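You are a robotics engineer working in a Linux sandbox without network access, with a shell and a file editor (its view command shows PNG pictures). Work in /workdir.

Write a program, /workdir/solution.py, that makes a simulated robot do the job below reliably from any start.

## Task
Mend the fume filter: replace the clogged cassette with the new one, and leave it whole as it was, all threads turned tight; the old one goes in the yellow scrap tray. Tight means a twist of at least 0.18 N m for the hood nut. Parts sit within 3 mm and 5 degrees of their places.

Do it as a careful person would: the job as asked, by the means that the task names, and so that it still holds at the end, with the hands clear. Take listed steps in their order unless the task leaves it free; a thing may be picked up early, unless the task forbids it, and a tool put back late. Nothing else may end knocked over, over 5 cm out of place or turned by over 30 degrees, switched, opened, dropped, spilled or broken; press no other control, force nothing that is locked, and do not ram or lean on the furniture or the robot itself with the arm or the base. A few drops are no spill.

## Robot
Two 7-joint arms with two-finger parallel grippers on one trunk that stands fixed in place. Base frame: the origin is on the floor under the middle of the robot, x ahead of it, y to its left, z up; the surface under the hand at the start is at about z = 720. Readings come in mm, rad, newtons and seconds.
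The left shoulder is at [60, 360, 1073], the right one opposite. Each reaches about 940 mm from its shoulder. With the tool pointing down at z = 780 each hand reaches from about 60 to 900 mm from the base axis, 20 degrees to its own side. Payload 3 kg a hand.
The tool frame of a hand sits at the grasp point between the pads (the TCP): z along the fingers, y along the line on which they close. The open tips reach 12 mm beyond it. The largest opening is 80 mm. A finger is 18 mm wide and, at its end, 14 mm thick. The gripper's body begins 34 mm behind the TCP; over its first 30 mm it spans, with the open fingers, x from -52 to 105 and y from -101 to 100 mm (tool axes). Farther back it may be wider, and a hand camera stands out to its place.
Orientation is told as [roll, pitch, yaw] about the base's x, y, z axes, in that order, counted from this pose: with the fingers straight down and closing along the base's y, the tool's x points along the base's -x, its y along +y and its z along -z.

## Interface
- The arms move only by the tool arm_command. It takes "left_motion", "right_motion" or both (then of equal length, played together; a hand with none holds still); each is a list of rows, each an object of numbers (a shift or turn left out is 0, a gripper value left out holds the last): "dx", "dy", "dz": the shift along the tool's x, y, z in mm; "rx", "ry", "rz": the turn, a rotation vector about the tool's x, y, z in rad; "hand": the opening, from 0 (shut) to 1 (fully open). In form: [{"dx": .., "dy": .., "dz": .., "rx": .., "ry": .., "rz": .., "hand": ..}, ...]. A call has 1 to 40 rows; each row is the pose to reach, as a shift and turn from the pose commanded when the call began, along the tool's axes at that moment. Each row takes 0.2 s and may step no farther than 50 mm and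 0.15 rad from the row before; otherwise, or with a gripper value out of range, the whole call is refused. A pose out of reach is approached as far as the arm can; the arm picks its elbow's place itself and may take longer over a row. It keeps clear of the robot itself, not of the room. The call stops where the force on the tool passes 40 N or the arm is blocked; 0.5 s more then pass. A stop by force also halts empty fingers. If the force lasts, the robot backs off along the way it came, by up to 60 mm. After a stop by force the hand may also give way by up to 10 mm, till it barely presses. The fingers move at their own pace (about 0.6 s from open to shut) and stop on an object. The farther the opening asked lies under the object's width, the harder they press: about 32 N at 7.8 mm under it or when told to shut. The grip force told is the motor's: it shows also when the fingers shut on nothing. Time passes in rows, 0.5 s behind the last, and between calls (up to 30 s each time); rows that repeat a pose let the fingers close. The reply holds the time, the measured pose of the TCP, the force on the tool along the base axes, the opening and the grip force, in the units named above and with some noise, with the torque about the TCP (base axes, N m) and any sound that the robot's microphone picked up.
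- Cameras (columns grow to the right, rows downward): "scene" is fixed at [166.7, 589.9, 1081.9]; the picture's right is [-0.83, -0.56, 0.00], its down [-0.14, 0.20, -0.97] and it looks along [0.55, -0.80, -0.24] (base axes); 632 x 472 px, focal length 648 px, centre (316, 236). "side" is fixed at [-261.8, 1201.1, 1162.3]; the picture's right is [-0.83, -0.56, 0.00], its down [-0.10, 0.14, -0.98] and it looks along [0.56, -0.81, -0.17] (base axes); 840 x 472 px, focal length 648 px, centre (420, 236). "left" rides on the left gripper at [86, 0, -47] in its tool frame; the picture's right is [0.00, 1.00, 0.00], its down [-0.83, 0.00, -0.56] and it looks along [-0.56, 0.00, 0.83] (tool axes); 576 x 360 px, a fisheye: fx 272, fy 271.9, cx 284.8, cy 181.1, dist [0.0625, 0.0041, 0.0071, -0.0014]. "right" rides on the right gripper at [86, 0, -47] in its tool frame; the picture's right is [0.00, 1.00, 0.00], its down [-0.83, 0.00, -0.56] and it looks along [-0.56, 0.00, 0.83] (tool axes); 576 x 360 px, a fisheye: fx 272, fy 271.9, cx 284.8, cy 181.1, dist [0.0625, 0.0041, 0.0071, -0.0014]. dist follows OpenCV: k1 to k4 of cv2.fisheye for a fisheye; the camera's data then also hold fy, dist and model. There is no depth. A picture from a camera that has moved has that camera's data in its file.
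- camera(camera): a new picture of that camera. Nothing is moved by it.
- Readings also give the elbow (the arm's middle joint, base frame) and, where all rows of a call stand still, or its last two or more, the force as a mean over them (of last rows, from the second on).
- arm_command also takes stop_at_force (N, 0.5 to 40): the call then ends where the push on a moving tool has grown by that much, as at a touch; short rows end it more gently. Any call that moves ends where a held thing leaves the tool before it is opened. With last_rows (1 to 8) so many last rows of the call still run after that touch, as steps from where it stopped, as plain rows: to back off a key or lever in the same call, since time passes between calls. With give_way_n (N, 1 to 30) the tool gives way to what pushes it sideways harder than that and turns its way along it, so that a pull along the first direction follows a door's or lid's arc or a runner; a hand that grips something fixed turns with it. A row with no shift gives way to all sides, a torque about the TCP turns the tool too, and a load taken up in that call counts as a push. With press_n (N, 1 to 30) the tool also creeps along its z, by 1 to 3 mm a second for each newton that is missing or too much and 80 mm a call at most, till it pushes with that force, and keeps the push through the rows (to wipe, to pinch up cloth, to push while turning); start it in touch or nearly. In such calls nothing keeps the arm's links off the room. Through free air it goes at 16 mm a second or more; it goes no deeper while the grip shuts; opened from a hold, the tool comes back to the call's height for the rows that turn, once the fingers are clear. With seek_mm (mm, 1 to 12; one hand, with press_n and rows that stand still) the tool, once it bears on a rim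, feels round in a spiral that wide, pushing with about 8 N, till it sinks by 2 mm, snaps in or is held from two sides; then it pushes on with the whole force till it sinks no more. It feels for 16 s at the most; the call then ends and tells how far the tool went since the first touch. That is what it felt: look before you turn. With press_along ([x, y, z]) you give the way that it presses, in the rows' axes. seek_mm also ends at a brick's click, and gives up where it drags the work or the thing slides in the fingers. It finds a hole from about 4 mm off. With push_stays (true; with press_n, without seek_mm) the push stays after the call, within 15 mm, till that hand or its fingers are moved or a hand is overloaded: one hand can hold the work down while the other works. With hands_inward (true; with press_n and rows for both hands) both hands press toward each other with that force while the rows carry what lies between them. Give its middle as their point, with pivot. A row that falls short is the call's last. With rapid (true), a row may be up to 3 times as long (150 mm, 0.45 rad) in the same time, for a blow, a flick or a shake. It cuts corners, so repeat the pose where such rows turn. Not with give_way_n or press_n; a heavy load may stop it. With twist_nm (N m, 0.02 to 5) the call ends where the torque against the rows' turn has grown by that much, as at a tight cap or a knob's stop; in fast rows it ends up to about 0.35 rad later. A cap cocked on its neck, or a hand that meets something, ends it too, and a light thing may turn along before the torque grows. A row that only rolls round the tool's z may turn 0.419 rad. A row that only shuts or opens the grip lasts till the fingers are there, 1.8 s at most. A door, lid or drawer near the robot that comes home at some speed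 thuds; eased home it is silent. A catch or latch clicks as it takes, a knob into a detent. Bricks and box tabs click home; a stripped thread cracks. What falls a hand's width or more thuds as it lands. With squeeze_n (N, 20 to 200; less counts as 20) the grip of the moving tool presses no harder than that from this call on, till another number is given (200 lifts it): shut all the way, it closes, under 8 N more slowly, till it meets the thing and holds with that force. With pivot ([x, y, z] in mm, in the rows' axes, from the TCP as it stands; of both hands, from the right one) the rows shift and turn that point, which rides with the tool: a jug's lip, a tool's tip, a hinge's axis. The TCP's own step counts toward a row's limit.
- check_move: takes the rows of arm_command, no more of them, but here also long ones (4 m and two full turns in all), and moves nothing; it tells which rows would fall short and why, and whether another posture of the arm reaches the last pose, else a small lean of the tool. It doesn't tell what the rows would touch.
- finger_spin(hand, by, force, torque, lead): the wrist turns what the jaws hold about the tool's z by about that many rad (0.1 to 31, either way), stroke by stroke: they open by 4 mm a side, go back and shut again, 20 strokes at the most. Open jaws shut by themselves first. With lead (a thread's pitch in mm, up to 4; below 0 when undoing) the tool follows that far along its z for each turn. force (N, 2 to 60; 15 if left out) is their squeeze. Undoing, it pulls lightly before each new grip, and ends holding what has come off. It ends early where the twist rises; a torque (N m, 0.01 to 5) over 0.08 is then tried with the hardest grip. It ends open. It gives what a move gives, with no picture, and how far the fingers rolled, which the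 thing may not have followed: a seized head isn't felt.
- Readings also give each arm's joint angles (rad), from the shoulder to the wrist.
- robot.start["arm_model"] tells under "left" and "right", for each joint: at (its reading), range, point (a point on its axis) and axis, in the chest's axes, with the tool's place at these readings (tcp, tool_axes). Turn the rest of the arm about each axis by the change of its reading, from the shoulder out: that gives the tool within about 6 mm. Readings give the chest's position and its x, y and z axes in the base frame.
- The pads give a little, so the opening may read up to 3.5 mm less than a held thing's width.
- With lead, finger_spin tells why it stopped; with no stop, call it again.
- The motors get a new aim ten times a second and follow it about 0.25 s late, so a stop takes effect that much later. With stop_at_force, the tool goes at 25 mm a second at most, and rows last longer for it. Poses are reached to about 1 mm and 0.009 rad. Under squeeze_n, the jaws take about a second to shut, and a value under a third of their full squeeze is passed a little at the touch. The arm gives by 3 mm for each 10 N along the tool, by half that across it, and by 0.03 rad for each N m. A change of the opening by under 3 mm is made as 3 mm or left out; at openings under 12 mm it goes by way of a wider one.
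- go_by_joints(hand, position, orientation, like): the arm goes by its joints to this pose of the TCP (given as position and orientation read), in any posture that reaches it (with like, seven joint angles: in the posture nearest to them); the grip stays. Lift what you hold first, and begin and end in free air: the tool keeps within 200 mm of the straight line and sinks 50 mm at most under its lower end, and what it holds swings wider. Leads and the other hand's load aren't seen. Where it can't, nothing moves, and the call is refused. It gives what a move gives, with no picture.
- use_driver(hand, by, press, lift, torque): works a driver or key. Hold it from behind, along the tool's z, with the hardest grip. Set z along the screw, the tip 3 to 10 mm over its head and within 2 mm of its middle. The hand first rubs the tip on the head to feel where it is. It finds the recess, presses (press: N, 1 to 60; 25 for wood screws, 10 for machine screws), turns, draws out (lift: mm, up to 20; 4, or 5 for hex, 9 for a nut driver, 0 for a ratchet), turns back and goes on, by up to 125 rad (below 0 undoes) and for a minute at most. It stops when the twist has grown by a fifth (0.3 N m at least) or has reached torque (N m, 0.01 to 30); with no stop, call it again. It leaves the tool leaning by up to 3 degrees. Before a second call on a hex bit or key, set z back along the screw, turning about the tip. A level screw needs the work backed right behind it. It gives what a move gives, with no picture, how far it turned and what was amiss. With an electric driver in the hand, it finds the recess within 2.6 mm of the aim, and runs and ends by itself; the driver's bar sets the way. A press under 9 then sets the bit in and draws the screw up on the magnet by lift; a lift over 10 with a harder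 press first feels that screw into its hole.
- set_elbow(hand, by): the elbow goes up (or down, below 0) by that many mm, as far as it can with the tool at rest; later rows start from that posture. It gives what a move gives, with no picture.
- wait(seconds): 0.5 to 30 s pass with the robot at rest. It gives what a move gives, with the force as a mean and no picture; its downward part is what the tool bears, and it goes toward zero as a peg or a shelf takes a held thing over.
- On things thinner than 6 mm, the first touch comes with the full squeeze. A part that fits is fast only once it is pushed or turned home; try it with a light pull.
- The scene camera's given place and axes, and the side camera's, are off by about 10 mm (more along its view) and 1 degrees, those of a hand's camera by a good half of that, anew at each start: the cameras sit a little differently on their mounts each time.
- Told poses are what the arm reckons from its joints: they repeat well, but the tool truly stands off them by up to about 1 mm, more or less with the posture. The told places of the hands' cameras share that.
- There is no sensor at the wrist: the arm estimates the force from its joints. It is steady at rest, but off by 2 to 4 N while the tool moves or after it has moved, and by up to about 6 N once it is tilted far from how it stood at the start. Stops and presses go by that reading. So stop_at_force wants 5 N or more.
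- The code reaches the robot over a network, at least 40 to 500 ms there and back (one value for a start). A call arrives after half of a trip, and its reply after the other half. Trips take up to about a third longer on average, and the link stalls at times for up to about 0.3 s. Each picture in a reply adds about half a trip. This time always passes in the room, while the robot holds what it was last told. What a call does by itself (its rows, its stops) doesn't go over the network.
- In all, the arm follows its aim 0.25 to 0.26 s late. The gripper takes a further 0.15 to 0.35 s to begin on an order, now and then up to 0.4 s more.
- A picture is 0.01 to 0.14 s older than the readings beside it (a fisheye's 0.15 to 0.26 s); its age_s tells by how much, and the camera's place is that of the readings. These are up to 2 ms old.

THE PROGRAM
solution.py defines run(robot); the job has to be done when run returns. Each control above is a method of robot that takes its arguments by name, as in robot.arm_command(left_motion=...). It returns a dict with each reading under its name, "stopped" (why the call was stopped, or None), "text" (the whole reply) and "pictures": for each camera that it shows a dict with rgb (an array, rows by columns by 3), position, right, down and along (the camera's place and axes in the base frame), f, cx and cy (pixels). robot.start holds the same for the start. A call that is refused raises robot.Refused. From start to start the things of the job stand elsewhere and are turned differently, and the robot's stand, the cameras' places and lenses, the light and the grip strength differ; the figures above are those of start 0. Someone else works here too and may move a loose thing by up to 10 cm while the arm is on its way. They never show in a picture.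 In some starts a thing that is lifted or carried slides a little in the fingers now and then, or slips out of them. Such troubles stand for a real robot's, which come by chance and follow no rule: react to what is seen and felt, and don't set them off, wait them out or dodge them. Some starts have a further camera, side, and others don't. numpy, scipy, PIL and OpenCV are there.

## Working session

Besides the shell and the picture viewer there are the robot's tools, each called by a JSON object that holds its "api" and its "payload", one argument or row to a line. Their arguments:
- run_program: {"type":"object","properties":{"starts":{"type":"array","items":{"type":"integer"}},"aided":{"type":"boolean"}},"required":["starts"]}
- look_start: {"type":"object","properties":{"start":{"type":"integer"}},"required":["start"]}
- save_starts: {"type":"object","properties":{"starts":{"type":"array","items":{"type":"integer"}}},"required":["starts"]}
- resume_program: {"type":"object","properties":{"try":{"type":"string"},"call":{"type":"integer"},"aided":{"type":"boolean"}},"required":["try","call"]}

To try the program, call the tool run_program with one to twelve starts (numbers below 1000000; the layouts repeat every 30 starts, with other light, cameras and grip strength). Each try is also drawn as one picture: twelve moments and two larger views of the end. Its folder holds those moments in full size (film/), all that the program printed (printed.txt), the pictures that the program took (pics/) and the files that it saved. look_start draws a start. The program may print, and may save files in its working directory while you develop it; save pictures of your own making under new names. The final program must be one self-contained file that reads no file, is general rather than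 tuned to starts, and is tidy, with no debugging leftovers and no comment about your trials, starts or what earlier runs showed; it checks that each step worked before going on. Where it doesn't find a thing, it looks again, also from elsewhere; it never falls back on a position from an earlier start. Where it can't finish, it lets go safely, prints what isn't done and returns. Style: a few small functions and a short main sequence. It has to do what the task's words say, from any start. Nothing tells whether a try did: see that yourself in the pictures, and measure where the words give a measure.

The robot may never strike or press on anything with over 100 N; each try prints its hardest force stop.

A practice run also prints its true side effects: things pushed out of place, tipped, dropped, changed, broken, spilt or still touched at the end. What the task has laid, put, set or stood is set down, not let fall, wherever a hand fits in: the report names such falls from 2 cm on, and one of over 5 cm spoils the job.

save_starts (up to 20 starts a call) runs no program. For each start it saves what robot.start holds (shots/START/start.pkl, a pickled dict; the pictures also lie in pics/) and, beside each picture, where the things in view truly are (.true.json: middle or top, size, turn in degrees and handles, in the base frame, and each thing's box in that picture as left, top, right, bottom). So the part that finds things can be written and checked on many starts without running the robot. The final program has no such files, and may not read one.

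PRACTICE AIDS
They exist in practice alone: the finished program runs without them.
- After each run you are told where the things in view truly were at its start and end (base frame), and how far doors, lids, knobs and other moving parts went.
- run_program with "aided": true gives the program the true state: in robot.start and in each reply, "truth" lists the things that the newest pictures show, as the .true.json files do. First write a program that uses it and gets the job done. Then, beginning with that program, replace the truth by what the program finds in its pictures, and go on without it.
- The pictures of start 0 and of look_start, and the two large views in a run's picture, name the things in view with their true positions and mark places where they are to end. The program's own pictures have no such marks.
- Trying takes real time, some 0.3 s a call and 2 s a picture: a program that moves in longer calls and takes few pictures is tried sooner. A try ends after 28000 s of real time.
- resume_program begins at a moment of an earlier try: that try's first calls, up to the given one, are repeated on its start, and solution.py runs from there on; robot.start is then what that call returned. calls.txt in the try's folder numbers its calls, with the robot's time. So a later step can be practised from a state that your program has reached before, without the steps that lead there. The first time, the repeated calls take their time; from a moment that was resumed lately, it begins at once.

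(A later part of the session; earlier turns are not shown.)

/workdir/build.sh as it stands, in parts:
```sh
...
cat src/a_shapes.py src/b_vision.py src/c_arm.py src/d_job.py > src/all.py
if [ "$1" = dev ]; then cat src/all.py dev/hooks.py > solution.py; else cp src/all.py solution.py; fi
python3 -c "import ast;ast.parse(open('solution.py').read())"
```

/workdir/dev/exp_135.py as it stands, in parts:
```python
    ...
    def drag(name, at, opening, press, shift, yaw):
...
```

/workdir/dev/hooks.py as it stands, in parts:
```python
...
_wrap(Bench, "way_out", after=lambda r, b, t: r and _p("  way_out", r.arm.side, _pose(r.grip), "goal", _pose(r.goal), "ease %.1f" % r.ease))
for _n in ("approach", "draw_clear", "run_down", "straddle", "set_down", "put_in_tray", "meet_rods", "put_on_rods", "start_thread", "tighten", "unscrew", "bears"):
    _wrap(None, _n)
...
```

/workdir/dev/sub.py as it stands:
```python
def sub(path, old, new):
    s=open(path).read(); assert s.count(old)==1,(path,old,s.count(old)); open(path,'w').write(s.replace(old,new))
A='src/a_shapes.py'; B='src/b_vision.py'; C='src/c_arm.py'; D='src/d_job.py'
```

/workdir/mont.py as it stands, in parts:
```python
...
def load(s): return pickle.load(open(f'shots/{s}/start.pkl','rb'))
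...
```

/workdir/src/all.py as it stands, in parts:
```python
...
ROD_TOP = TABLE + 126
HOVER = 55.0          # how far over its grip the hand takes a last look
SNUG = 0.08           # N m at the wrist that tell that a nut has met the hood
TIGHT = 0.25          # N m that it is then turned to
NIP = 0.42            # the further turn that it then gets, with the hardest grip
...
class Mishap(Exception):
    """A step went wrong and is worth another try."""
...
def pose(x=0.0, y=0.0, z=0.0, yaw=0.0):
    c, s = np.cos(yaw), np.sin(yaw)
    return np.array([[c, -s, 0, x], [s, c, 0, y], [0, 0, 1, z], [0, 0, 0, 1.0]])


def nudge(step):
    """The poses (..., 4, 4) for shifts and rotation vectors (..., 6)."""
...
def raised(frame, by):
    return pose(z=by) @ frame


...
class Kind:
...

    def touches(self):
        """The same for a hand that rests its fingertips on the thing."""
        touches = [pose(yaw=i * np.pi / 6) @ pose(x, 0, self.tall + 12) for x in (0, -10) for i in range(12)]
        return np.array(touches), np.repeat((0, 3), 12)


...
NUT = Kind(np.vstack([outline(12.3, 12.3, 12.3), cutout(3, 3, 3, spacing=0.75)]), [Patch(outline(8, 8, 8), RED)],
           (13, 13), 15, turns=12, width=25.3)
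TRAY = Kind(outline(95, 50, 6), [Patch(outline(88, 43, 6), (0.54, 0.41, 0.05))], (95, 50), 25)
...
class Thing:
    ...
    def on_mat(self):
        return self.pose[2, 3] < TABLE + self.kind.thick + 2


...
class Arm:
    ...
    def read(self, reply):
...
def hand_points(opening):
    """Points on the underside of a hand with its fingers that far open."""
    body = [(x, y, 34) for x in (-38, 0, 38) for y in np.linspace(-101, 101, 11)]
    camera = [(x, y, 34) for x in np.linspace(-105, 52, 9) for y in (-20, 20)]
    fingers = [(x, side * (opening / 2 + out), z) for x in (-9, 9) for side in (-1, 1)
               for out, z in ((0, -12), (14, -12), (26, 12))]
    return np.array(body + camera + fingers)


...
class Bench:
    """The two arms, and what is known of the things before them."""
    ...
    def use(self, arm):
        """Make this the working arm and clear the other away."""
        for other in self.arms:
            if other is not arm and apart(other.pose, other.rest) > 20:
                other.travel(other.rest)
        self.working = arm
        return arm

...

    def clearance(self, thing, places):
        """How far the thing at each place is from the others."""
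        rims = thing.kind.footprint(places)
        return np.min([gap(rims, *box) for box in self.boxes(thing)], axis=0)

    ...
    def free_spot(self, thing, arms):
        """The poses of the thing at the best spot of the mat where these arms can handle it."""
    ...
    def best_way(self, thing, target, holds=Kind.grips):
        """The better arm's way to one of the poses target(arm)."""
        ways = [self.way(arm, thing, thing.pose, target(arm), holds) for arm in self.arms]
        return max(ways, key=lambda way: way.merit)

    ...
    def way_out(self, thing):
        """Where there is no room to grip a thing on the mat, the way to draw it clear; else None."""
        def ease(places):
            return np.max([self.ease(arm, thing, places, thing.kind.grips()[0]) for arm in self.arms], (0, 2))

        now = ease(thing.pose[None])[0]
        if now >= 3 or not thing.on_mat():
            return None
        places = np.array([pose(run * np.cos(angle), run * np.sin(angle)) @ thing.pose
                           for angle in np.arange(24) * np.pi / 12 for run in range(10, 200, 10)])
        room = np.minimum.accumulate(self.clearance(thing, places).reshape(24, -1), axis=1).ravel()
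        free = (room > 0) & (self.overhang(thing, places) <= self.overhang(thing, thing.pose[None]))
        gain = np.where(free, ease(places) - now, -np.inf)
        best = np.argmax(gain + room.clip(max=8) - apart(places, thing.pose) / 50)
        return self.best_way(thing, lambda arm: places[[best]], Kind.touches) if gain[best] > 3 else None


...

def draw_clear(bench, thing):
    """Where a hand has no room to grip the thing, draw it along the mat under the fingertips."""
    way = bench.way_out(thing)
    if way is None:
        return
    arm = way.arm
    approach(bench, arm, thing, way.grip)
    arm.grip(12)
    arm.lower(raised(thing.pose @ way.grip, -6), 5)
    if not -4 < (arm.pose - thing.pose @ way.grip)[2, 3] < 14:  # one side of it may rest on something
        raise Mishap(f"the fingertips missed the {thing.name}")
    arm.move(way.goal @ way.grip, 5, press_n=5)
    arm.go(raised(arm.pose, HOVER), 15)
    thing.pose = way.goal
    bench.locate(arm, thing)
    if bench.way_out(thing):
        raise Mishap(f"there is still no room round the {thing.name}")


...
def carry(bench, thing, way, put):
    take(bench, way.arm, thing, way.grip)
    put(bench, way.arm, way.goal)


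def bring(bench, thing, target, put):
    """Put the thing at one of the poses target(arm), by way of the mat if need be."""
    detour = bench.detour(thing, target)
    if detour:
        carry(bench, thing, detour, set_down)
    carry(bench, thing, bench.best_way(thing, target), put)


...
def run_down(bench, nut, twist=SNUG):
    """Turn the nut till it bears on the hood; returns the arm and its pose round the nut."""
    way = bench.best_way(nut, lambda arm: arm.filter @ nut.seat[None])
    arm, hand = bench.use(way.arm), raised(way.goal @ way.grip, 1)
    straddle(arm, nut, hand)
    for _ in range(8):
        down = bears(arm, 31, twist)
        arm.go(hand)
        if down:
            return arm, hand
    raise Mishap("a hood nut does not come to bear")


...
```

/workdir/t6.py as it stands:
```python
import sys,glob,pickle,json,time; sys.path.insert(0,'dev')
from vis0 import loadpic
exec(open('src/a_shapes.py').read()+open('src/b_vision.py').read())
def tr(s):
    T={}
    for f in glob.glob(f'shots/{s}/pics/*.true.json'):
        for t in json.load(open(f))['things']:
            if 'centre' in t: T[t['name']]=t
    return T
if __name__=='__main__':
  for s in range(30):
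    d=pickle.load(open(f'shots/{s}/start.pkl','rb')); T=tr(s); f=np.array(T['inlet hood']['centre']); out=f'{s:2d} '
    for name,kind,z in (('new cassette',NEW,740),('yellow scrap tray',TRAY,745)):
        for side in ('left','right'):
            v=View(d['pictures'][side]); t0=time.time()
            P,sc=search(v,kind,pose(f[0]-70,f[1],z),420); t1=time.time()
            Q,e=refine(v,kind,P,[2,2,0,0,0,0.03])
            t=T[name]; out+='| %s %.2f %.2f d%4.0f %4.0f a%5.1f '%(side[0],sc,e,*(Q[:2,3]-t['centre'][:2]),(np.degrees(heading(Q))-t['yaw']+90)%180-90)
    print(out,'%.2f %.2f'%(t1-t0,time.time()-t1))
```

```bash
cd /workdir; cat t10.py; echo ------; cat t22.py; echo -----; cat t21.py; echo; cat solution.py | tail -60
```

```text
# offline planner check on all layouts
import pickle,time,types,sys
from t6 import tr
exec(open('src/all.py').read())
def sim(s,draw):
    d=pickle.load(open(f'shots/{s}/start.pkl','rb')); T=tr(s); b=Bench(types.SimpleNamespace(start=d))
    b.filter=pose(*T['inlet hood']['centre'][:2],720,np.pi/2)
    for a in b.arms: a.filter=b.filter
    for t in b.things[:5]: t.pose=b.filter@t.seat
    b.new.pose=pose(*T['new cassette']['centre'][:2],740,np.radians(T['new cassette']['yaw'])); b.tray.pose=pose(*T['yellow scrap tray']['centre'][:2],745,np.radians(T['yellow scrap tray']['yaw']))
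    b.book_spots(); out=[]; im=np.full((330,760,3),255,np.uint8)
    draw.append(im); cv2.putText(im,str(s),(5,25),0,1,(0,0,0),2)
    def P(p): return np.round(np.stack([380-(p[...,1]-b.filter[1,3]),90-(p[...,0]-b.filter[0,3])],-1)).astype(np.int32)
    def box(T,half,col,th=1): cv2.polylines(im,[P(apply(T,np.array([[1,1,0],[1,-1,0],[-1,-1,0],[-1,1,0]])*[*half,0]))],True,col,th)
    box(b.filter,(108,42),(0,0,0)); box(b.tray.pose,TRAY.half,(0,200,200),2); box(b.new.pose,NEW.half,(0,200,0),2); box(b.filter@pose(-26,65),(344,138),(200,200,200))
    if b.clogged in b.booked: box(b.booked[b.clogged],(70,22),(255,180,255))
    def do(t,w,direct,col):
        arm,grip,goal=w.arm,w.grip,w.goal
        e=(b.ease(arm,t,t.pose[None],grip[None])[0,0],b.ease(arm,t,goal[None],grip[None])[0,0]); off=np.linalg.norm(grip[:2,3])
        out.append('%s%s%s%s%s'%(t.name.split()[-1][:1].upper() if 'nut' in t.name else t.name[:2],arm.side[0],'' if direct else '*','' if min(e)>9 else '(%.0f,%.0f)'%e,'' if off<5 else '+%d'%off))
        t.pose=goal; b.booked.pop(t,None)
        if goal[2,3]<742: box(goal,t.kind.half,col or (255,0,255),2)
    def go(t,target,col=None):
        d=None if col else b.detour(t,target)
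        if d: do(t,d,False,col)
        do(t,b.best_way(t,target),True,col)
    for t,c in zip(b.things[:4],((0,0,255),(0,0,255),(90,90,90),(255,0,0))): go(t,lambda arm:b.free_spot(t,[arm]),c)
    inside=np.array([pose(x,0,-1)@w for x in (0,-10,10) for w in NEW.ways_round()])
    go(b.clogged,lambda arm:b.tray.pose@inside)
    for t in (b.new,b.fleece,b.hood,*b.nuts[::-1]):
        ways=t.kind.ways_round()[:1 if t in (b.hood,b.fleece) else None]; go(t,lambda arm:arm.filter@t.seat@ways)
    cv2.putText(im,str(s),(5,25),0,1,(0,0,0),2)
    return out
ims=[]
for s in range(30):
    try: print(s,*sim(s,ims),flush=True)
    except Stuck as e: print(s,e)
cv2.imwrite('v/a.png',cv2.resize(np.vstack([np.hstack(ims[i:i+4]) for i in range(0,28,4)]+[np.hstack(ims[28:]*2)]),None,fx=.6,fy=.6,interpolation=cv2.INTER_AREA))
------
import pickle,time,types,sys
from t6 import tr
exec(open('src/all.py').read())
rnd=np.random.default_rng(1)
def sim(s):
    d=pickle.load(open(f'shots/{s}/start.pkl','rb')); T=tr(s); b=Bench(types.SimpleNamespace(start=d))
    b.filter=pose(*T['inlet hood']['centre'][:2],720,np.pi/2)
    for a in b.arms: a.filter=b.filter
    for t in b.things[:5]: t.pose=b.filter@t.seat
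    b.new.pose=pose(*T['new cassette']['centre'][:2],740,np.radians(T['new cassette']['yaw'])); b.tray.pose=pose(*T['yellow scrap tray']['centre'][:2],745,np.radians(T['yellow scrap tray']['yaw']))
    b.book_spots(); out=[]
    def go(t,target,direct=False):
        d=None if direct else b.detour(t,target)
        if d: t.pose=d.goal
        t.pose=b.best_way(t,target).goal; b.booked.pop(t,None)
    for t in b.things[:4]: go(t,lambda arm:b.free_spot(t,[arm]),True)
    inside=np.array([pose(x,0,-1)@w for x in (0,-10,10) for w in NEW.ways_round()])
    go(b.clogged,lambda arm:b.tray.pose@inside)
    def take_ease(t): return max(b.ease(a,t,t.pose[None],t.kind.grips()[0]).max() for a in b.arms)
    for t in (b.new,b.fleece,b.hood,*b.nuts[::-1]):
        home=t.pose; w=b.way_out(t)
        if w: out.append('NOMINAL %s e%.0f draw %.0f ease %.0f'%(t.name,take_ease(t),apart(w.goal,home),w.ease))
        n=c=bad=0; worst=[]
        for i in range(40):
            a=rnd.uniform(0,7); r=rnd.uniform(40,100); t.pose=pose(r*np.cos(a),r*np.sin(a))@home@pose(yaw=rnd.uniform(-.3,.3))
            rims=t.kind.footprint(t.pose[None]); loc=apply(np.linalg.inv(b.filter),rims)
            if min(gap(rims,*x)[0] for x in b.boxes(t))<20 or loc[...,1].max()>235: continue
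            n+=1; e=take_ease(t)
            if e<3:
                c+=1; w=b.way_out(t); start=t.pose
                if w: 
                    path=np.array([pose(*((w.goal-start)[:2,3]*f))@start for f in np.linspace(0,1,12)]); rr=min(gap(t.kind.footprint(path),*x).min() for x in b.boxes(t))
                    t.pose=w.goal
                if not w or w.ease<0 or take_ease(t)<3 or rr<2: bad+=1; worst.append((np.round((np.linalg.inv(b.filter)@start)[:2,3]).tolist(),round(e),w and round(w.ease),round(take_ease(t)),w and round(rr)))
        out.append('%s %d/%d/%d %s'%(t.name[:3],n,c,bad,worst[:2] or ''))
        t.pose=home
        ways=t.kind.ways_round()[:1 if t in (b.hood,b.fleece) else None]; go(t,lambda arm:arm.filter@t.seat@ways)
    return out
for s in map(int,sys.argv[1:]): print(s,*sim(s),sep=' | ',flush=True)
-----
exec(open('t14.py').read().split("def holds")[0])
run=sys.argv[1]; sel=[int(a) for a in sys.argv[2:]]
cams=[int(l.split()[0]) for l in open(run+'/calls.txt') if 'camera' in l]
fs=sorted(f for f in glob.glob(run+'/pics/*.png') if '/000_' not in f)
ims=[]
for c,f in list(zip(cams,fs)):
    p=loadpic(f); H=hand_of(p)
    if not sel: print(c,os.path.basename(f),np.round(H[:3,3],1),np.round(np.degrees(heading(H))))
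    if c in sel:
        im=cv2.resize(p['rgb'][:,60:516],None,fx=1.6,fy=1.6,interpolation=cv2.INTER_CUBIC); cv2.putText(im,str(c),(5,20),0,0.7,(255,255,0),2); ims.append(im)
if sel:
    while len(ims)%2: ims.append(ims[0]*0)
    cv2.imwrite('/tmp/a.png',np.vstack([np.hstack(ims[i:i+2]) for i in range(0,len(ims),2)])[...,::-1])

    def lower(self, goal, step=3):
        """Go gently down to goal; tells whether it touched something."""
        return self.move(goal, step, stop_at_force=6)

    def rise(self, z=TRAVEL):
        if self.pose[2, 3] < z - 5:
            self.go(raised(self.pose, z - self.pose[2, 3]), 10 if self.load else 25)

    def travel(self, goal):
        """Go to goal, over the top of the filter unless it is close by."""
        step = 25 if self.load else 35
        if apart(self.pose, goal) > 20 or abs(wrap(heading(goal) - heading(self.pose))) > 0.2:
            self.rise()
            if goal[2, 3] < TRAVEL:
                self.go(raised(goal, TRAVEL - goal[2, 3]), step)
        self.go(goal, step)

    def grip(self, width):
        """Set the opening. A stop halts the fingers, so the order is then given again."""
        for _ in range(3):
            self.command([{"hand": min(width / 80, 1.0)}] * 2)
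            if not self.stopped:
                return
        raise Mishap(f"the {self.side} fingers are blocked")

    def release(self):
        self.load = None
        self.grip(self.width + 6)

    def seek(self, force, radius):
        """Press straight down and feel round till the load sinks onto what it bears on."""
        down = -self.pose[2, :3] * self.TOOL_AXES[:3]
        self.command([{}] * 2, press_n=force, seek_mm=radius, press_along=down.tolist())

    def spin(self, by, **options):
        """Turn what is between the fingers; tells why it stopped."""
        self.read(self.robot.finger_spin(hand=self.side, by=by, force=30, **options))
        return self.stopped
MODE=-1.5

def run(robot):
    s = robot.start
    side = "left" if s["left_position"][2] < s["right_position"][2] else "right"
    arm = Arm(robot, side)
    def st(r):
        return [(t["centre"], t["yaw"], t["tilt"]) for t in r.get("truth", []) if t.get("name") in ("hood nut", "inlet hood")]
    hand = arm.pose.copy()
    print("start", np.round(hand[:3, 3], 1), st(s))
    if MODE == "touch":
        arm.move(raised(hand, 5)); arm.grip(33)
        for yaw in (0, -30, -60, 180):
            h = pose(*hand[:3, 3], np.radians(yaw)); arm.move(raised(h, 3))
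            hit = arm.move(raised(h, -10), 0.5, stop_at_force=5)
            r = arm.read(robot.wait(seconds=0.5))
            print("yaw", yaw, "touch", hit, r[side + "_position"], r[side + "_wrist_force"])
            arm.move(raised(h, 3))
        return
    if MODE: arm.move(raised(hand, MODE))
    r = arm.read(robot.finger_spin(hand=side, by=31, force=30, torque=0.08))
    print("spin", r["time_s"], r.get("fingers rolled"), r.get("strokes"), (r["stopped"] or "")[:60], r[side + "_position"], r[side + "_orientation"], r[side + "_grip_width"], st(r))
```

```bash
cd /workdir; grep -n -A60 "run_down hood nut" runs/037_start204/log.txt | cut -c1-190 | head -70; echo; grep -n -B3 -A40 "way_out" runs/037_start210/log.txt | cut -c1-200 | head -90
```

```text
131:1019.3 #280 ===== run_down hood nut
132-1032.1 #285   lower False off [-0.2 0.2 0.1] F[-0.5 0.9 1.9] M[0.00 -0.09 0.32] w 49.0 
133-1100.2 #286   spin 31 rolled 15.603 7 the force on the tool passed its limit a [775.9 87.7 857.3][0.3 1.6 -129.8] [(-70, 848), (155, 851)] 
134-1100.2 #286 !! Mishap turning a hood nut failed (the force on the tool passed its limit at 117 N (the readings are from after the stop); the commanded pose is now the measured one) in be
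135-1100.2 #286 --- recover hood nut
136-1103.7 #288   go short [775.9 87.7 900.0][0.4 1.6 -129.9] [773.8 87.4 897.3][-0.2 1.2 -129.9]
137-1105.1 #290    search z 735 span 130 -> 0.28
138-1105.1 #290   locate hood nut [776.9 89.2 858.0][0.0 0.0 -56.7] est-true [1.9 3.2 1.5] dyaw 13.3 tilt 0
139-1119.3 #295   lower False off [0.1 -0.4 -0.2] F[-0.1 2.0 1.3] M[-0.11 -0.16 0.29] w 48.8 
140-1184.7 #296   spin 31 rolled 17.628 6  [775.3 86.6 850.9][0.6 0.2 129.9] [(3, 846), (155, 851)] 
141-1211.9 #299   spin 31 rolled 1.658 3 the twist at the wrist rose to the torqu [776.0 86.7 853.8][-0.3 0.0 -4.8] [(-122, 845), (155, 851)] 
142:1214.8 #300 ===== run_down hood nut
143-1220.1 #302   go short [380.0 350.0 1100.0][0.0 0.0 0.0] [379.3 347.9 1101.2][0.3 -0.2 0.1]
144-1230.7 #306   lower False off [0.1 -0.2 0.0] F[-0.5 1.3 -0.7] M[-0.07 0.15 -0.06] w 48.8 
145-1292.9 #307   spin 31 rolled 15.708 6  [775.0 -45.8 852.1][-0.4 -0.3 -90.6] [(-122, 845), (-30, 849)] 
146-1364.6 #310   spin 31 rolled 15.533 6  [776.0 -45.1 853.2][0.1 0.9 -80.8] [(-122, 845), (159, 846)] 
147-1400.5 #313   spin 31 rolled 3.735 4 the twist at the wrist rose to the torqu [774.9 -45.8 853.6][-0.1 -0.2 100.4] [(-122, 845), (-72, 845)] 
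148-1402.0 #314 ===== tighten hood nut
149-1407.5 #316   go short [380.0 -350.0 1100.0][0.0 0.0 0.0] [378.5 -346.9 1100.8][-0.3 -0.3 -0.3]
150-1416.7 #320   lower False off [-0.2 0.5 -0.5] F[-0.5 -0.2 2.1] M[0.00 -0.22 0.32] w 49.2 
151-1430.7 #321   spin 31 rolled 0.017 2 the twist at the wrist rose to the torqu [776.6 88.1 853.9][0.0 -0.1 44.2] [(-136, 845), (-72, 845)] 
152-1450.7 #326   spin 0.6 rolled 0.157 2 the twist at the wrist rose to the torqu [775.9 87.2 854.0][0.0 0.4 22.5] [(-156, 845), (-72, 845)] 
153-1454.1 #329    refine 0.76 [0.0 0.3 0.1 0.0 0.0 0.0]
154-1454.1 #329   seated est-true [1.0 1.6 0.5] dyaw 65.8 tilt 0 [(-156, 845), (-72, 845)]
155-1454.1 #329 ===== tighten hood nut
156-1468.5 #334   lower False off [0.2 -0.3 0.1] F[-1.4 1.3 1.0] M[-0.17 -0.09 -0.05] w 49.4 
157-1485.0 #335   spin 31 rolled 0.716 2 the twist at the wrist rose to the torqu [775.2 -46.4 854.3][0.1 -0.3 104.2] [(-156, 845), (-106, 845)] 
158-1505.9 #340   spin 0.6 rolled 0.017 2 the twist at the wrist rose to the torqu [775.1 -45.2 853.7][0.0 -0.2 55.9] [(-156, 845), (-124, 845)] 
159-1509.2 #343    refine 0.74 [-0.2 0.0 0.1 0.0 0.0 -0.0]
160-1509.2 #343   seated est-true [0.9 0.7 0.5] dyaw 34.0 tilt 0 [(-156, 845), (-124, 845)]
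161-1509.2 #343 ===== tighten hood nut
162-1518.2 #345   go short [776.0 87.6 900.0][0.0 0.0 -60.2] [777.1 90.2 897.6][-0.4 0.4 -60.2]
163-1523.2 #348   lower False off [0.8 0.1 -0.3] F[-0.9 0.5 2.1] M[-0.04 -0.19 0.27] w 49.2 
164-1536.7 #349   spin 31 rolled 0.017 2 the twist at the wrist rose to the torqu [774.9 87.2 853.9][0.1 0.3 -66.9] [(-157, 845), (-124, 845)] 
165-1556.5 #354   spin 0.6 rolled 0.017 2 the twist at the wrist rose to the torqu [775.1 86.6 854.1][0.0 -0.2 -84.9] [(-169, 845), (-124, 845)] 
166-1559.9 #357    refine 0.73 [0.1 0.2 0.1 0.0 0.0 0.0]
167-1559.9 #357   seated est-true [1.0 1.6 0.5] dyaw 78.8 tilt 0 [(-169, 845), (-124, 845)]
168-1559.9 #357 ===== tighten hood nut
169-1569.6 #359   go short [775.9 -45.3 900.0][0.0 0.0 60.0] [778.1 -46.7 900.7][-0.1 0.0 59.8]
170-1575.0 #362   lower False off [0.0 -0.3 0.0] F[-0.3 -0.4 1.2] M[0.06 -0.08 -0.06] w 49.2 
171-1588.3 #363   spin 31 rolled 0.017 2 the twist at the wrist rose to the torqu [775.4 -45.3 854.1][0.2 -0.3 56.9] [(-169, 845), (-124, 845)] 
172-1608.4 #368   spin 0.6 rolled 0.0 2 the twist at the wrist rose to the torqu [775.6 -45.1 854.4][0.0 0.2 35.6] [(-169, 845), (-139, 845)] 
173-1611.8 #371    refine 0.72 [-0.2 0.1 0.0 0.0 0.0 -0.0]
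174-1611.8 #371   seated est-true [0.9 0.7 0.5] dyaw 49.0 tilt 0 [(-169, 845), (-139, 845)]
175-1621.7 #375 END last goal [380.0 350.0 1100.0][0.0 0.0 0.0]

141- 892.7 #281    search z 853 span 130 -> 0.10
142- 892.7 #281    search z 861 span 130 -> 0.06
143- 892.7 #281   locate hood nut [654.3 -58.5 735.0][0.0 0.0 149.9] est-true [-0.7 -0.5 0.5] dyaw -3.1 tilt 0
144: 892.7 #281   way_out right [8.7 5.0 12.0][0.0 0.0 -150.0] goal [619.7 -38.5 735.0][0.0 0.0 149.9] ease -0.5
145- 907.8 #287    search z 853 span 130 -> 0.00
146- 907.8 #287    search z 861 span 130 -> 0.00
147- 907.8 #287   locate hood nut [653.8 -56.7 735.0][0.0 0.0 149.9] est-true [-1.2 1.3 0.5] dyaw -3.1 tilt 0
148- 912.3 #289   lower True off [0.6 -0.8 24.3] F[1.0 0.3 1.2] M[-0.03 0.16 -0.02] w 11.8 
149- 912.3 #289 !! Mishap the fingertips missed the hood nut in draw_clear
150- 912.3 #289 --- recover hood nut
151- 916.8 #293    search z 853 span 130 -> 0.07
152- 916.8 #293    search z 861 span 130 -> 0.05
153- 916.8 #293   locate hood nut [653.8 -56.6 735.0][0.0 0.0 149.9] est-true [-1.2 1.4 0.5] dyaw -3.1 tilt 0
154- 918.5 #295    search z 853 span 130 -> 0.07
155- 918.5 #295    search z 861 span 130 -> 0.04
156- 918.5 #295   locate hood nut [653.8 -56.5 735.0][0.0 0.0 149.9] est-true [-1.2 1.5 0.5] dyaw -3.1 tilt 0
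157- 920.2 #297   locate scrap tray [700.7 -263.7 745.0][0.0 0.0 91.6] est-true [0.7 2.3 0.5] dyaw -0.4 tilt 0
158: 920.2 #297   way_out right [8.7 5.0 12.0][0.0 0.0 -150.0] goal [619.2 -36.5 735.0][0.0 0.0 149.9] ease -0.0
159- 929.2 #301    search z 853 span 130 -> 0.00
160- 929.2 #301    search z 861 span 130 -> 0.00
161- 929.2 #301   locate hood nut [654.1 -56.8 735.0][0.0 0.0 149.9] est-true [-0.9 1.2 0.5] dyaw -3.1 tilt 0
162- 934.6 #303   lower True off [1.0 0.2 7.1] F[0.2 -1.1 1.1] M[0.09 0.10 0.00] w 11.8 
163- 937.0 #304   move {'press_n': 5} False [608.2 -37.0 733.9][-0.3 0.0 -0.2] F[0.7 -0.7 0.2] M[0.14 0.11 -0.04] w 11.8
164- 939.5 #307    search z 735 span 130 -> 0.21
165- 939.5 #307    search z 853 span 130 -> 0.00
166- 939.5 #307    search z 861 span 130 -> 0.00
167- 943.5 #310    search z 861 span 450 -> 0.52
168- 943.5 #310   locate hood nut [664.7 -56.1 735.0][0.0 0.0 149.9] est-true [-0.3 1.9 0.5] dyaw 2.9 tilt 0
169: 943.5 #310   way_out right [8.7 5.0 12.0][0.0 0.0 -150.0] goal [616.4 -43.2 735.0][0.0 0.0 149.9] ease -10.9
170- 943.5 #310 !! Mishap there is still no room round the hood nut in draw_clear
171- 943.5 #310 --- recover hood nut
172- 948.4 #313   locate hood nut [664.3 -56.3 735.0][0.0 0.0 149.9] est-true [-0.7 1.7 0.5] dyaw 2.9 tilt 0
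173: 948.4 #313   way_out right [8.7 5.0 12.0][0.0 0.0 -150.0] goal [616.0 -43.3 735.0][0.0 0.0 149.9] ease -10.5
174- 958.5 #318    search z 853 span 130 -> 0.00
175- 958.5 #318    search z 861 span 130 -> 0.00
176- 958.5 #318   locate hood nut [664.1 -56.2 735.0][0.0 0.0 149.9] est-true [-0.9 1.8 0.5] dyaw 2.9 tilt 0
177- 961.8 #320   lower True off [-0.1 -0.0 52.6] F[-1.0 -1.2 0.4] M[0.07 -0.06 0.03] w 11.8 
178- 961.8 #320 !! Mishap the fingertips missed the hood nut in draw_clear
179- 961.8 #320 --- recover hood nut
180- 966.0 #324    search z 853 span 130 -> 0.06
181- 966.0 #324    search z 861 span 130 -> 0.06
182- 966.0 #324   locate hood nut [664.5 -56.5 735.0][0.0 0.0 149.9] est-true [-0.5 1.5 0.5] dyaw 2.9 tilt 0
183: 966.0 #324   way_out right [8.7 5.0 12.0][0.0 0.0 -150.0] goal [616.2 -43.5 735.0][0.0 0.0 149.9] ease -10.7
184- 974.3 #328    search z 853 span 130 -> 0.00
185- 974.3 #328    search z 861 span 130 -> 0.00
186- 974.3 #328   locate hood nut [664.4 -56.3 735.0][0.0 0.0 149.9] est-true [-0.6 1.7 0.5] dyaw 2.9 tilt 0
187- 977.7 #330   lower True off [0.9 0.3 52.2] F[-1.8 0.0 2.2] M[-0.03 -0.19 0.10] w 11.8 
188- 977.7 #330 !! Mishap the fingertips missed the hood nut in draw_clear
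189- 977.7 #330 --- recover hood nut
190- 981.9 #334    search z 853 span 130 -> 0.05
191- 981.9 #334    search z 861 span 130 -> 0.06
192- 981.9 #334   locate hood nut [664.4 -56.5 735.0][0.0 0.0 149.9] est-true [-0.6 1.5 0.5] dyaw 2.9 tilt 0
193: 981.9 #334   way_out right [8.7 5.0 12.0][0.0 0.0 -150.0] goal [616.1 -43.6 735.0][0.0 0.0 149.9] ease -10.6
194- 990.0 #338    search z 853 span 130 -> 0.00
195- 990.0 #338    search z 861 span 130 -> 0.00
196- 990.0 #338   locate hood nut [663.9 -56.4 735.0][0.0 0.0 149.9] est-true [-1.1 1.6 0.5] dyaw 2.9 tilt 0
197- 993.5 #340   lower True off [-0.5 -0.2 52.9] F[0.2 -1.5 0.7] M[0.19 0.07 -0.01] w 11.8 
198- 993.5 #340 !! Mishap the fingertips missed the hood nut in draw_clear
199- 993.5 #340 --- recover hood nut
200- 997.6 #344    search z 853 span 130 -> 0.07
201- 997.6 #344    search z 861 span 130 -> 0.06
202- 997.6 #344   locate hood nut [664.7 -56.4 735.0][0.0 0.0 149.9] est-true [-0.3 1.6 0.5] dyaw 2.9 tilt 0
203: 997.6 #344   way_out right [8.7 5.0 12.0][0.0 0.0 -150.0] goal [616.4 -43.4 735.0][0.0 0.0 149.9] ease -10.9
204-1005.8 #348    search z 853 span 130 -> 0.00
205-1005.8 #348    search z 861 span 130 -> 0.00
206-1005.8 #348   locate hood nut [664.7 -56.2 735.0][0.0 0.0 149.9] est-true [-0.3 1.8 0.5] dyaw 2.9 tilt 0
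207-1009.1 #350   lower True off [0.5 0.2 52.7] F[-0.6 -1.0 1.4] M[0.06 -0.06 0.00] w 11.8 
208-1009.1 #350 !! Mishap the fingertips missed the hood nut in draw_clear
209-1009.1 #350 --- recover hood nut
210-1013.0 #354    search z 853 span 130 -> 0.07
211-1013.0 #354    search z 861 span 130 -> 0.05
212-1013.0 #354   locate hood nut [664.4 -56.4 735.0][0.0 0.0 149.9] est-true [-0.6 1.6 0.5] dyaw 2.9 tilt 0
213:1013.0 #354   way_out right [8.7 5.0 12.0][0.0 0.0 -150.0] goal [616.1 -43.4 735.0][0.0 0.0 149.9] ease -10.6
214-1021.2 #358    search z 853 span 130 -> 0.00
215-1021.2 #358    search z 861 span 130 -> 0.00
216-1021.2 #358   locate hood nut [664.4 -56.5 735.0][0.0 0.0 149.9] est-true [-0.6 1.5 0.5] dyaw 2.9 tilt 0
217-1024.5 #360   lower True off [0.1 0.5 52.5] F[-1.3 0.4 1.2] M[-0.10 -0.02 -0.05] w 11.8 
218-1024.5 #360 !! Mishap the fingertips missed the hood nut in draw_clear
219-1024.5 #360 !! Stuck no try with the hood nut worked in persist
220-1030.7 #363   go short [380.0 -350.0 1100.0][0.0 0.0 0.0] [383.0 -350.7 1100.8][0.1 0.0 0.0]
221-1032.9 #365 END last goal [380.0 350.0 1100.0][0.0 0.0 0.0]
```

```bash
cd /workdir; python3 - <<'E'
exec(open('dev/sub.py').read())
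sub(A, '''HOVER = 55.0          # how far over its grip the hand takes a last look
''', '''HOVER = 55.0          # how far over its grip the hand takes a last look
SLANT = 0.38          # how far the hand can lean back before its camera nears the table
''')
sub(A, '''    def touches(self):
        """The same for a hand that rests its fingertips on the thing."""
        touches = [pose(yaw=i * np.pi / 6) @ pose(x, 0, self.tall + 12) for x in (0, -10) for i in range(12)]
        return np.array(touches), np.repeat((0, 3), 12)
''', '''    def slants(self):
        """The same for a hand that leans back."""
        grips, cost = self.grips()
        return grips @ pose(-4, 0, 1) @ nudge([0, 0, 0, 0, -SLANT, 0]), cost

    def touches(self):
        """The same for a hand that rests its fingertips on the thing."""
        offsets = [offset for offset in (0, 10) if offset < self.half[1] / 2]
        touches = [pose(yaw=i * np.pi / 6) @ pose(-x, 0, self.tall + 12) for x in offsets for i in range(12)]
        return np.array(touches), np.repeat(offsets, 12) / 3
''')
sub(A, '(13, 13), 15, turns=12, width=25.3)', '(13, 13), 15, turns=12, width=25.3, grip_z=2)')
sub(D, '''    camera = [(x, y, 34) for x in np.linspace(-105, 52, 9) for y in (-20, 20)]
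''', '''    camera = [(x, y, 34) for x in np.linspace(-105, 38, 8) for y in (-20, 20)]
    collar = [(52, y, 44) for y in (-20, 0, 20)]
''')
sub(D, 'return np.array(body + camera + fingers)', 'return np.array(body + camera + collar + fingers)')
sub(D, '''    def clearance(self, thing, places):
''', '''    def best_ease(self, thing, places):
        """The same for the best grip of either arm."""
        return np.max([self.ease(arm, thing, places, thing.kind.grips()[0]) for arm in self.arms], (0, 2))

    def hemmed_in(self, thing):
        return thing.on_mat() and self.best_ease(thing, thing.pose[None])[0] < 3

    def clearance(self, thing, places):
''')
sub(D, '''        """Where there is no room to grip a thing on the mat, the way to draw it clear; else None."""
        def ease(places):
            return np.max([self.ease(arm, thing, places, thing.kind.grips()[0]) for arm in self.arms], (0, 2))

        now = ease(thing.pose[None])[0]
        if now >= 3 or not thing.on_mat():
            return None
        places''', '''        """The way to draw a thing along the mat to where there is more room to grip it, or None."""
        places''')
sub(D, '''        gain = np.where(free, ease(places) - now, -np.inf)
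''', '''        gain = np.where(free, self.best_ease(thing, places) - self.best_ease(thing, thing.pose[None]), -np.inf)
''')
sub(D, '''def draw_clear(bench, thing):
    """Where a hand has no room to grip the thing, draw it along the mat under the fingertips."""
    way = bench.way_out(thing)
    if way is None:
        return
    arm = way.arm
''', '''def drag(bench, thing, way):
    """Draw the thing along the mat under the fingertips."""
    arm = way.arm
''')
sub(D, '''    if bench.way_out(thing):
        raise Mishap(f"there is still no room round the {thing.name}")
''', '''    if bench.hemmed_in(thing) and bench.way_out(thing):
        raise Mishap(f"there is still no room round the {thing.name}")
''')
sub(D, '''def bring(bench, thing, target, put):
''', '''def fetch_out(bench, thing):
    """Move a thing that an upright hand has no room to grip: a nut with the hand aslant, or else by a drag."""
    if thing.kind is NUT:
        way = bench.best_way(thing, lambda arm: bench.free_spot(thing, [arm]), Kind.slants)
        if way.ease >= 1:
            return carry(bench, thing, way, set_down)
    way = bench.way_out(thing)
    if way:
        drag(bench, thing, way)


def bring(bench, thing, target, put):
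''')
sub(D, '''            draw_clear(bench, thing)
''', '''            if bench.hemmed_in(thing):
                fetch_out(bench, thing)
''')
sub(D, '''    arm, hand = bench.use(way.arm), raised(way.goal @ way.grip, 1)
''', '''    arm, hand = bench.use(way.arm), raised(way.goal @ way.grip, 2)  # the nut draws the hand down as it turns
''')
s=open('dev/hooks.py').read().replace('"draw_clear"','"drag", "fetch_out"'); open('dev/hooks.py','w').write(s)
E
./build.sh dev; awk 'length>115' src/all.py
cat > t40.py <<'E'
# map of nut places round the filter: upright ease / slant ease / drag
import pickle,time,types,sys
from t6 import tr
exec(open('src/all.py').read())
def sim(s):
    d=pickle.load(open(f'shots/{s}/start.pkl','rb')); T=tr(s); b=Bench(types.SimpleNamespace(start=d))
    b.filter=pose(*T['inlet hood']['centre'][:2],720,np.pi/2)
    for a in b.arms: a.filter=b.filter
    for t in b.things[:5]: t.pose=b.filter@t.seat
    b.new.pose=b.filter@b.new.seat; b.tray.pose=pose(*T['yellow scrap tray']['centre'][:2],745,np.radians(T['yellow scrap tray']['yaw']))
    b.clogged.pose=b.tray.pose@pose(z=-1)
    t=b.nuts[0]
    print(s, np.round(b.filter[:2,3]))
    for y in range(-90,111,10):
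        row=''
        for x in range(200,-201,-10):
            t.pose=b.filter@pose(x,y,15)
            if b.clearance(t,t.pose[None])[0]<0: row+='#'; continue
            if not b.hemmed_in(t): row+='.'; continue
            e=max(b.ease(a,t,t.pose[None],NUT.slants()[0]).max() for a in b.arms)
            if e>=1: row+='s'; continue
            w=b.way_out(t)
            row+= 'X' if not w else 'd' if w.ease>=0 else 'x'
        print('%4d'%y,row)
for s in map(int,sys.argv[1:]): sim(s)
E
python3 t40.py 0 24 11
```

```text
0 [725. -30.]
 -90 ssxxxxxxxxxxxxxxxxxxxxxxxxxxxxxxxxxxxxxxx
 -80 ssxxxxxxxxxxxxxxxxxxxxxxxxxxxxxxxxxxxxxxx
 -70 ssddddddxxdxxxxxxxxxxxxxxxxxxxddddddddddd
 -60 ssdxxxxxxxxxxxxxxxxxxxxxxxxxxxxxxxxxxxddd
 -50 ..dxxxxxxxx###################xxxxxxxxxd.
 -40 ..sxxxxxxxx###################xxxxxxxxxX.
 -30 ..sxxxxxxxx###################xXx########
 -20 ..sdxxxx#################################
 -10 ..ssssss#################################
   0 .......s#################################
  10 .......s#################################
  20 .......s#################################
  30 .......sssx###################xxx########
  40 .......sssx###################xxx########
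  50 ........sss###################xxx########
  60 ........sssssssssssssssssssssssxx########
  70 ..........sssssssssssssssssssssxx########
  80 ...........sssssssssssssssssss.dx########
  90 ................................s.#####..
 100 .........................................
 110 .........................................
24 [775.  20.]
 -90 ssxxxxxxxxxxxxxxxxxxxxxxxxxxxxxxxxxxxxxss
 -80 ssxxxxxxxxxxxxxxxxxxxxxxxxxxxxxxxxxxxxxxx
 -70 ssxxxxxxxxxxxxxxxxxxxxxxxxxxxxxxxxxxxxxxx
 -60 ssdxxxxxxxxxxxxxxxxxxxxxxxxxxxxxxxxxxxxdd
 -50 ..dxxxxxxxx###################xxxxxxxxxd.
 -40 ..sxxxxxxxx###################xxxxxxxxxd.
 -30 ..sxxxxxxxx###################xxxxxxxxxd.
 -20 ..sdxxxx#########################xxxxddd.
 -10 ..ssssss#########################xxxsxxd.
   0 .......s#########################s.d.xd..
  10 .......s#########################x.d.xs..
  20 .......s#########################xd####s.
  30 .......sssx###################xxxx.######
  40 .......sssx###################xxxx#######
  50 ........sss###################xxx.#######
  60 ........sssssssssssssssssssssxxxd########
  70 ..........sssssssssssssssssssxxx.########
  80 ...........ssssssssssssssssssd.x#########
  90 ..............................x.#########
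 100 ...............................##########
 110 .............................s.##########
11 [775.  70.]
 -90 ssxxxxxxxxxxxxxxxxxxxxxxxxxxxxxxxxxxxxxxx
 -80 ssxxxxxxxxxxxxxxxxxxxxxxxxxxxxxxxxxxxxxxx
 -70 ssddddxxxxxxxxxxxxxxxxxxxxxxxxxxxxxxxxxxx
 -60 ssdxxxxxxxxxxxxxxxxxxxxxxxxxxxxxxxxxxxxxx
 -50 ..dxxxxxxxx###################xxxxxxxxxXX
 -40 ..sxxxxxxxx###################xxxxxxxxX##
 -30 ..sxxxxxxxx###################xxxXXxx####
 -20 ..sdxxxx#########################xXX#####
 -10 ..ssssss#########################X#######
   0 .......s#################################
  10 .......s#################################
  20 .......s#################################
  30 .......sssx##############################
  40 .......sssx##############################
  50 ........sss##############################
  60 ........ssssssssssssssssssssxxx##########
  70 ..........sssssssssssssssssssxx##########
  80 ...........sssssssssssssssssssxx#########
  90 ..............................xxx########
 100 ..............................ssx########
 110 ...............................sss######.
```

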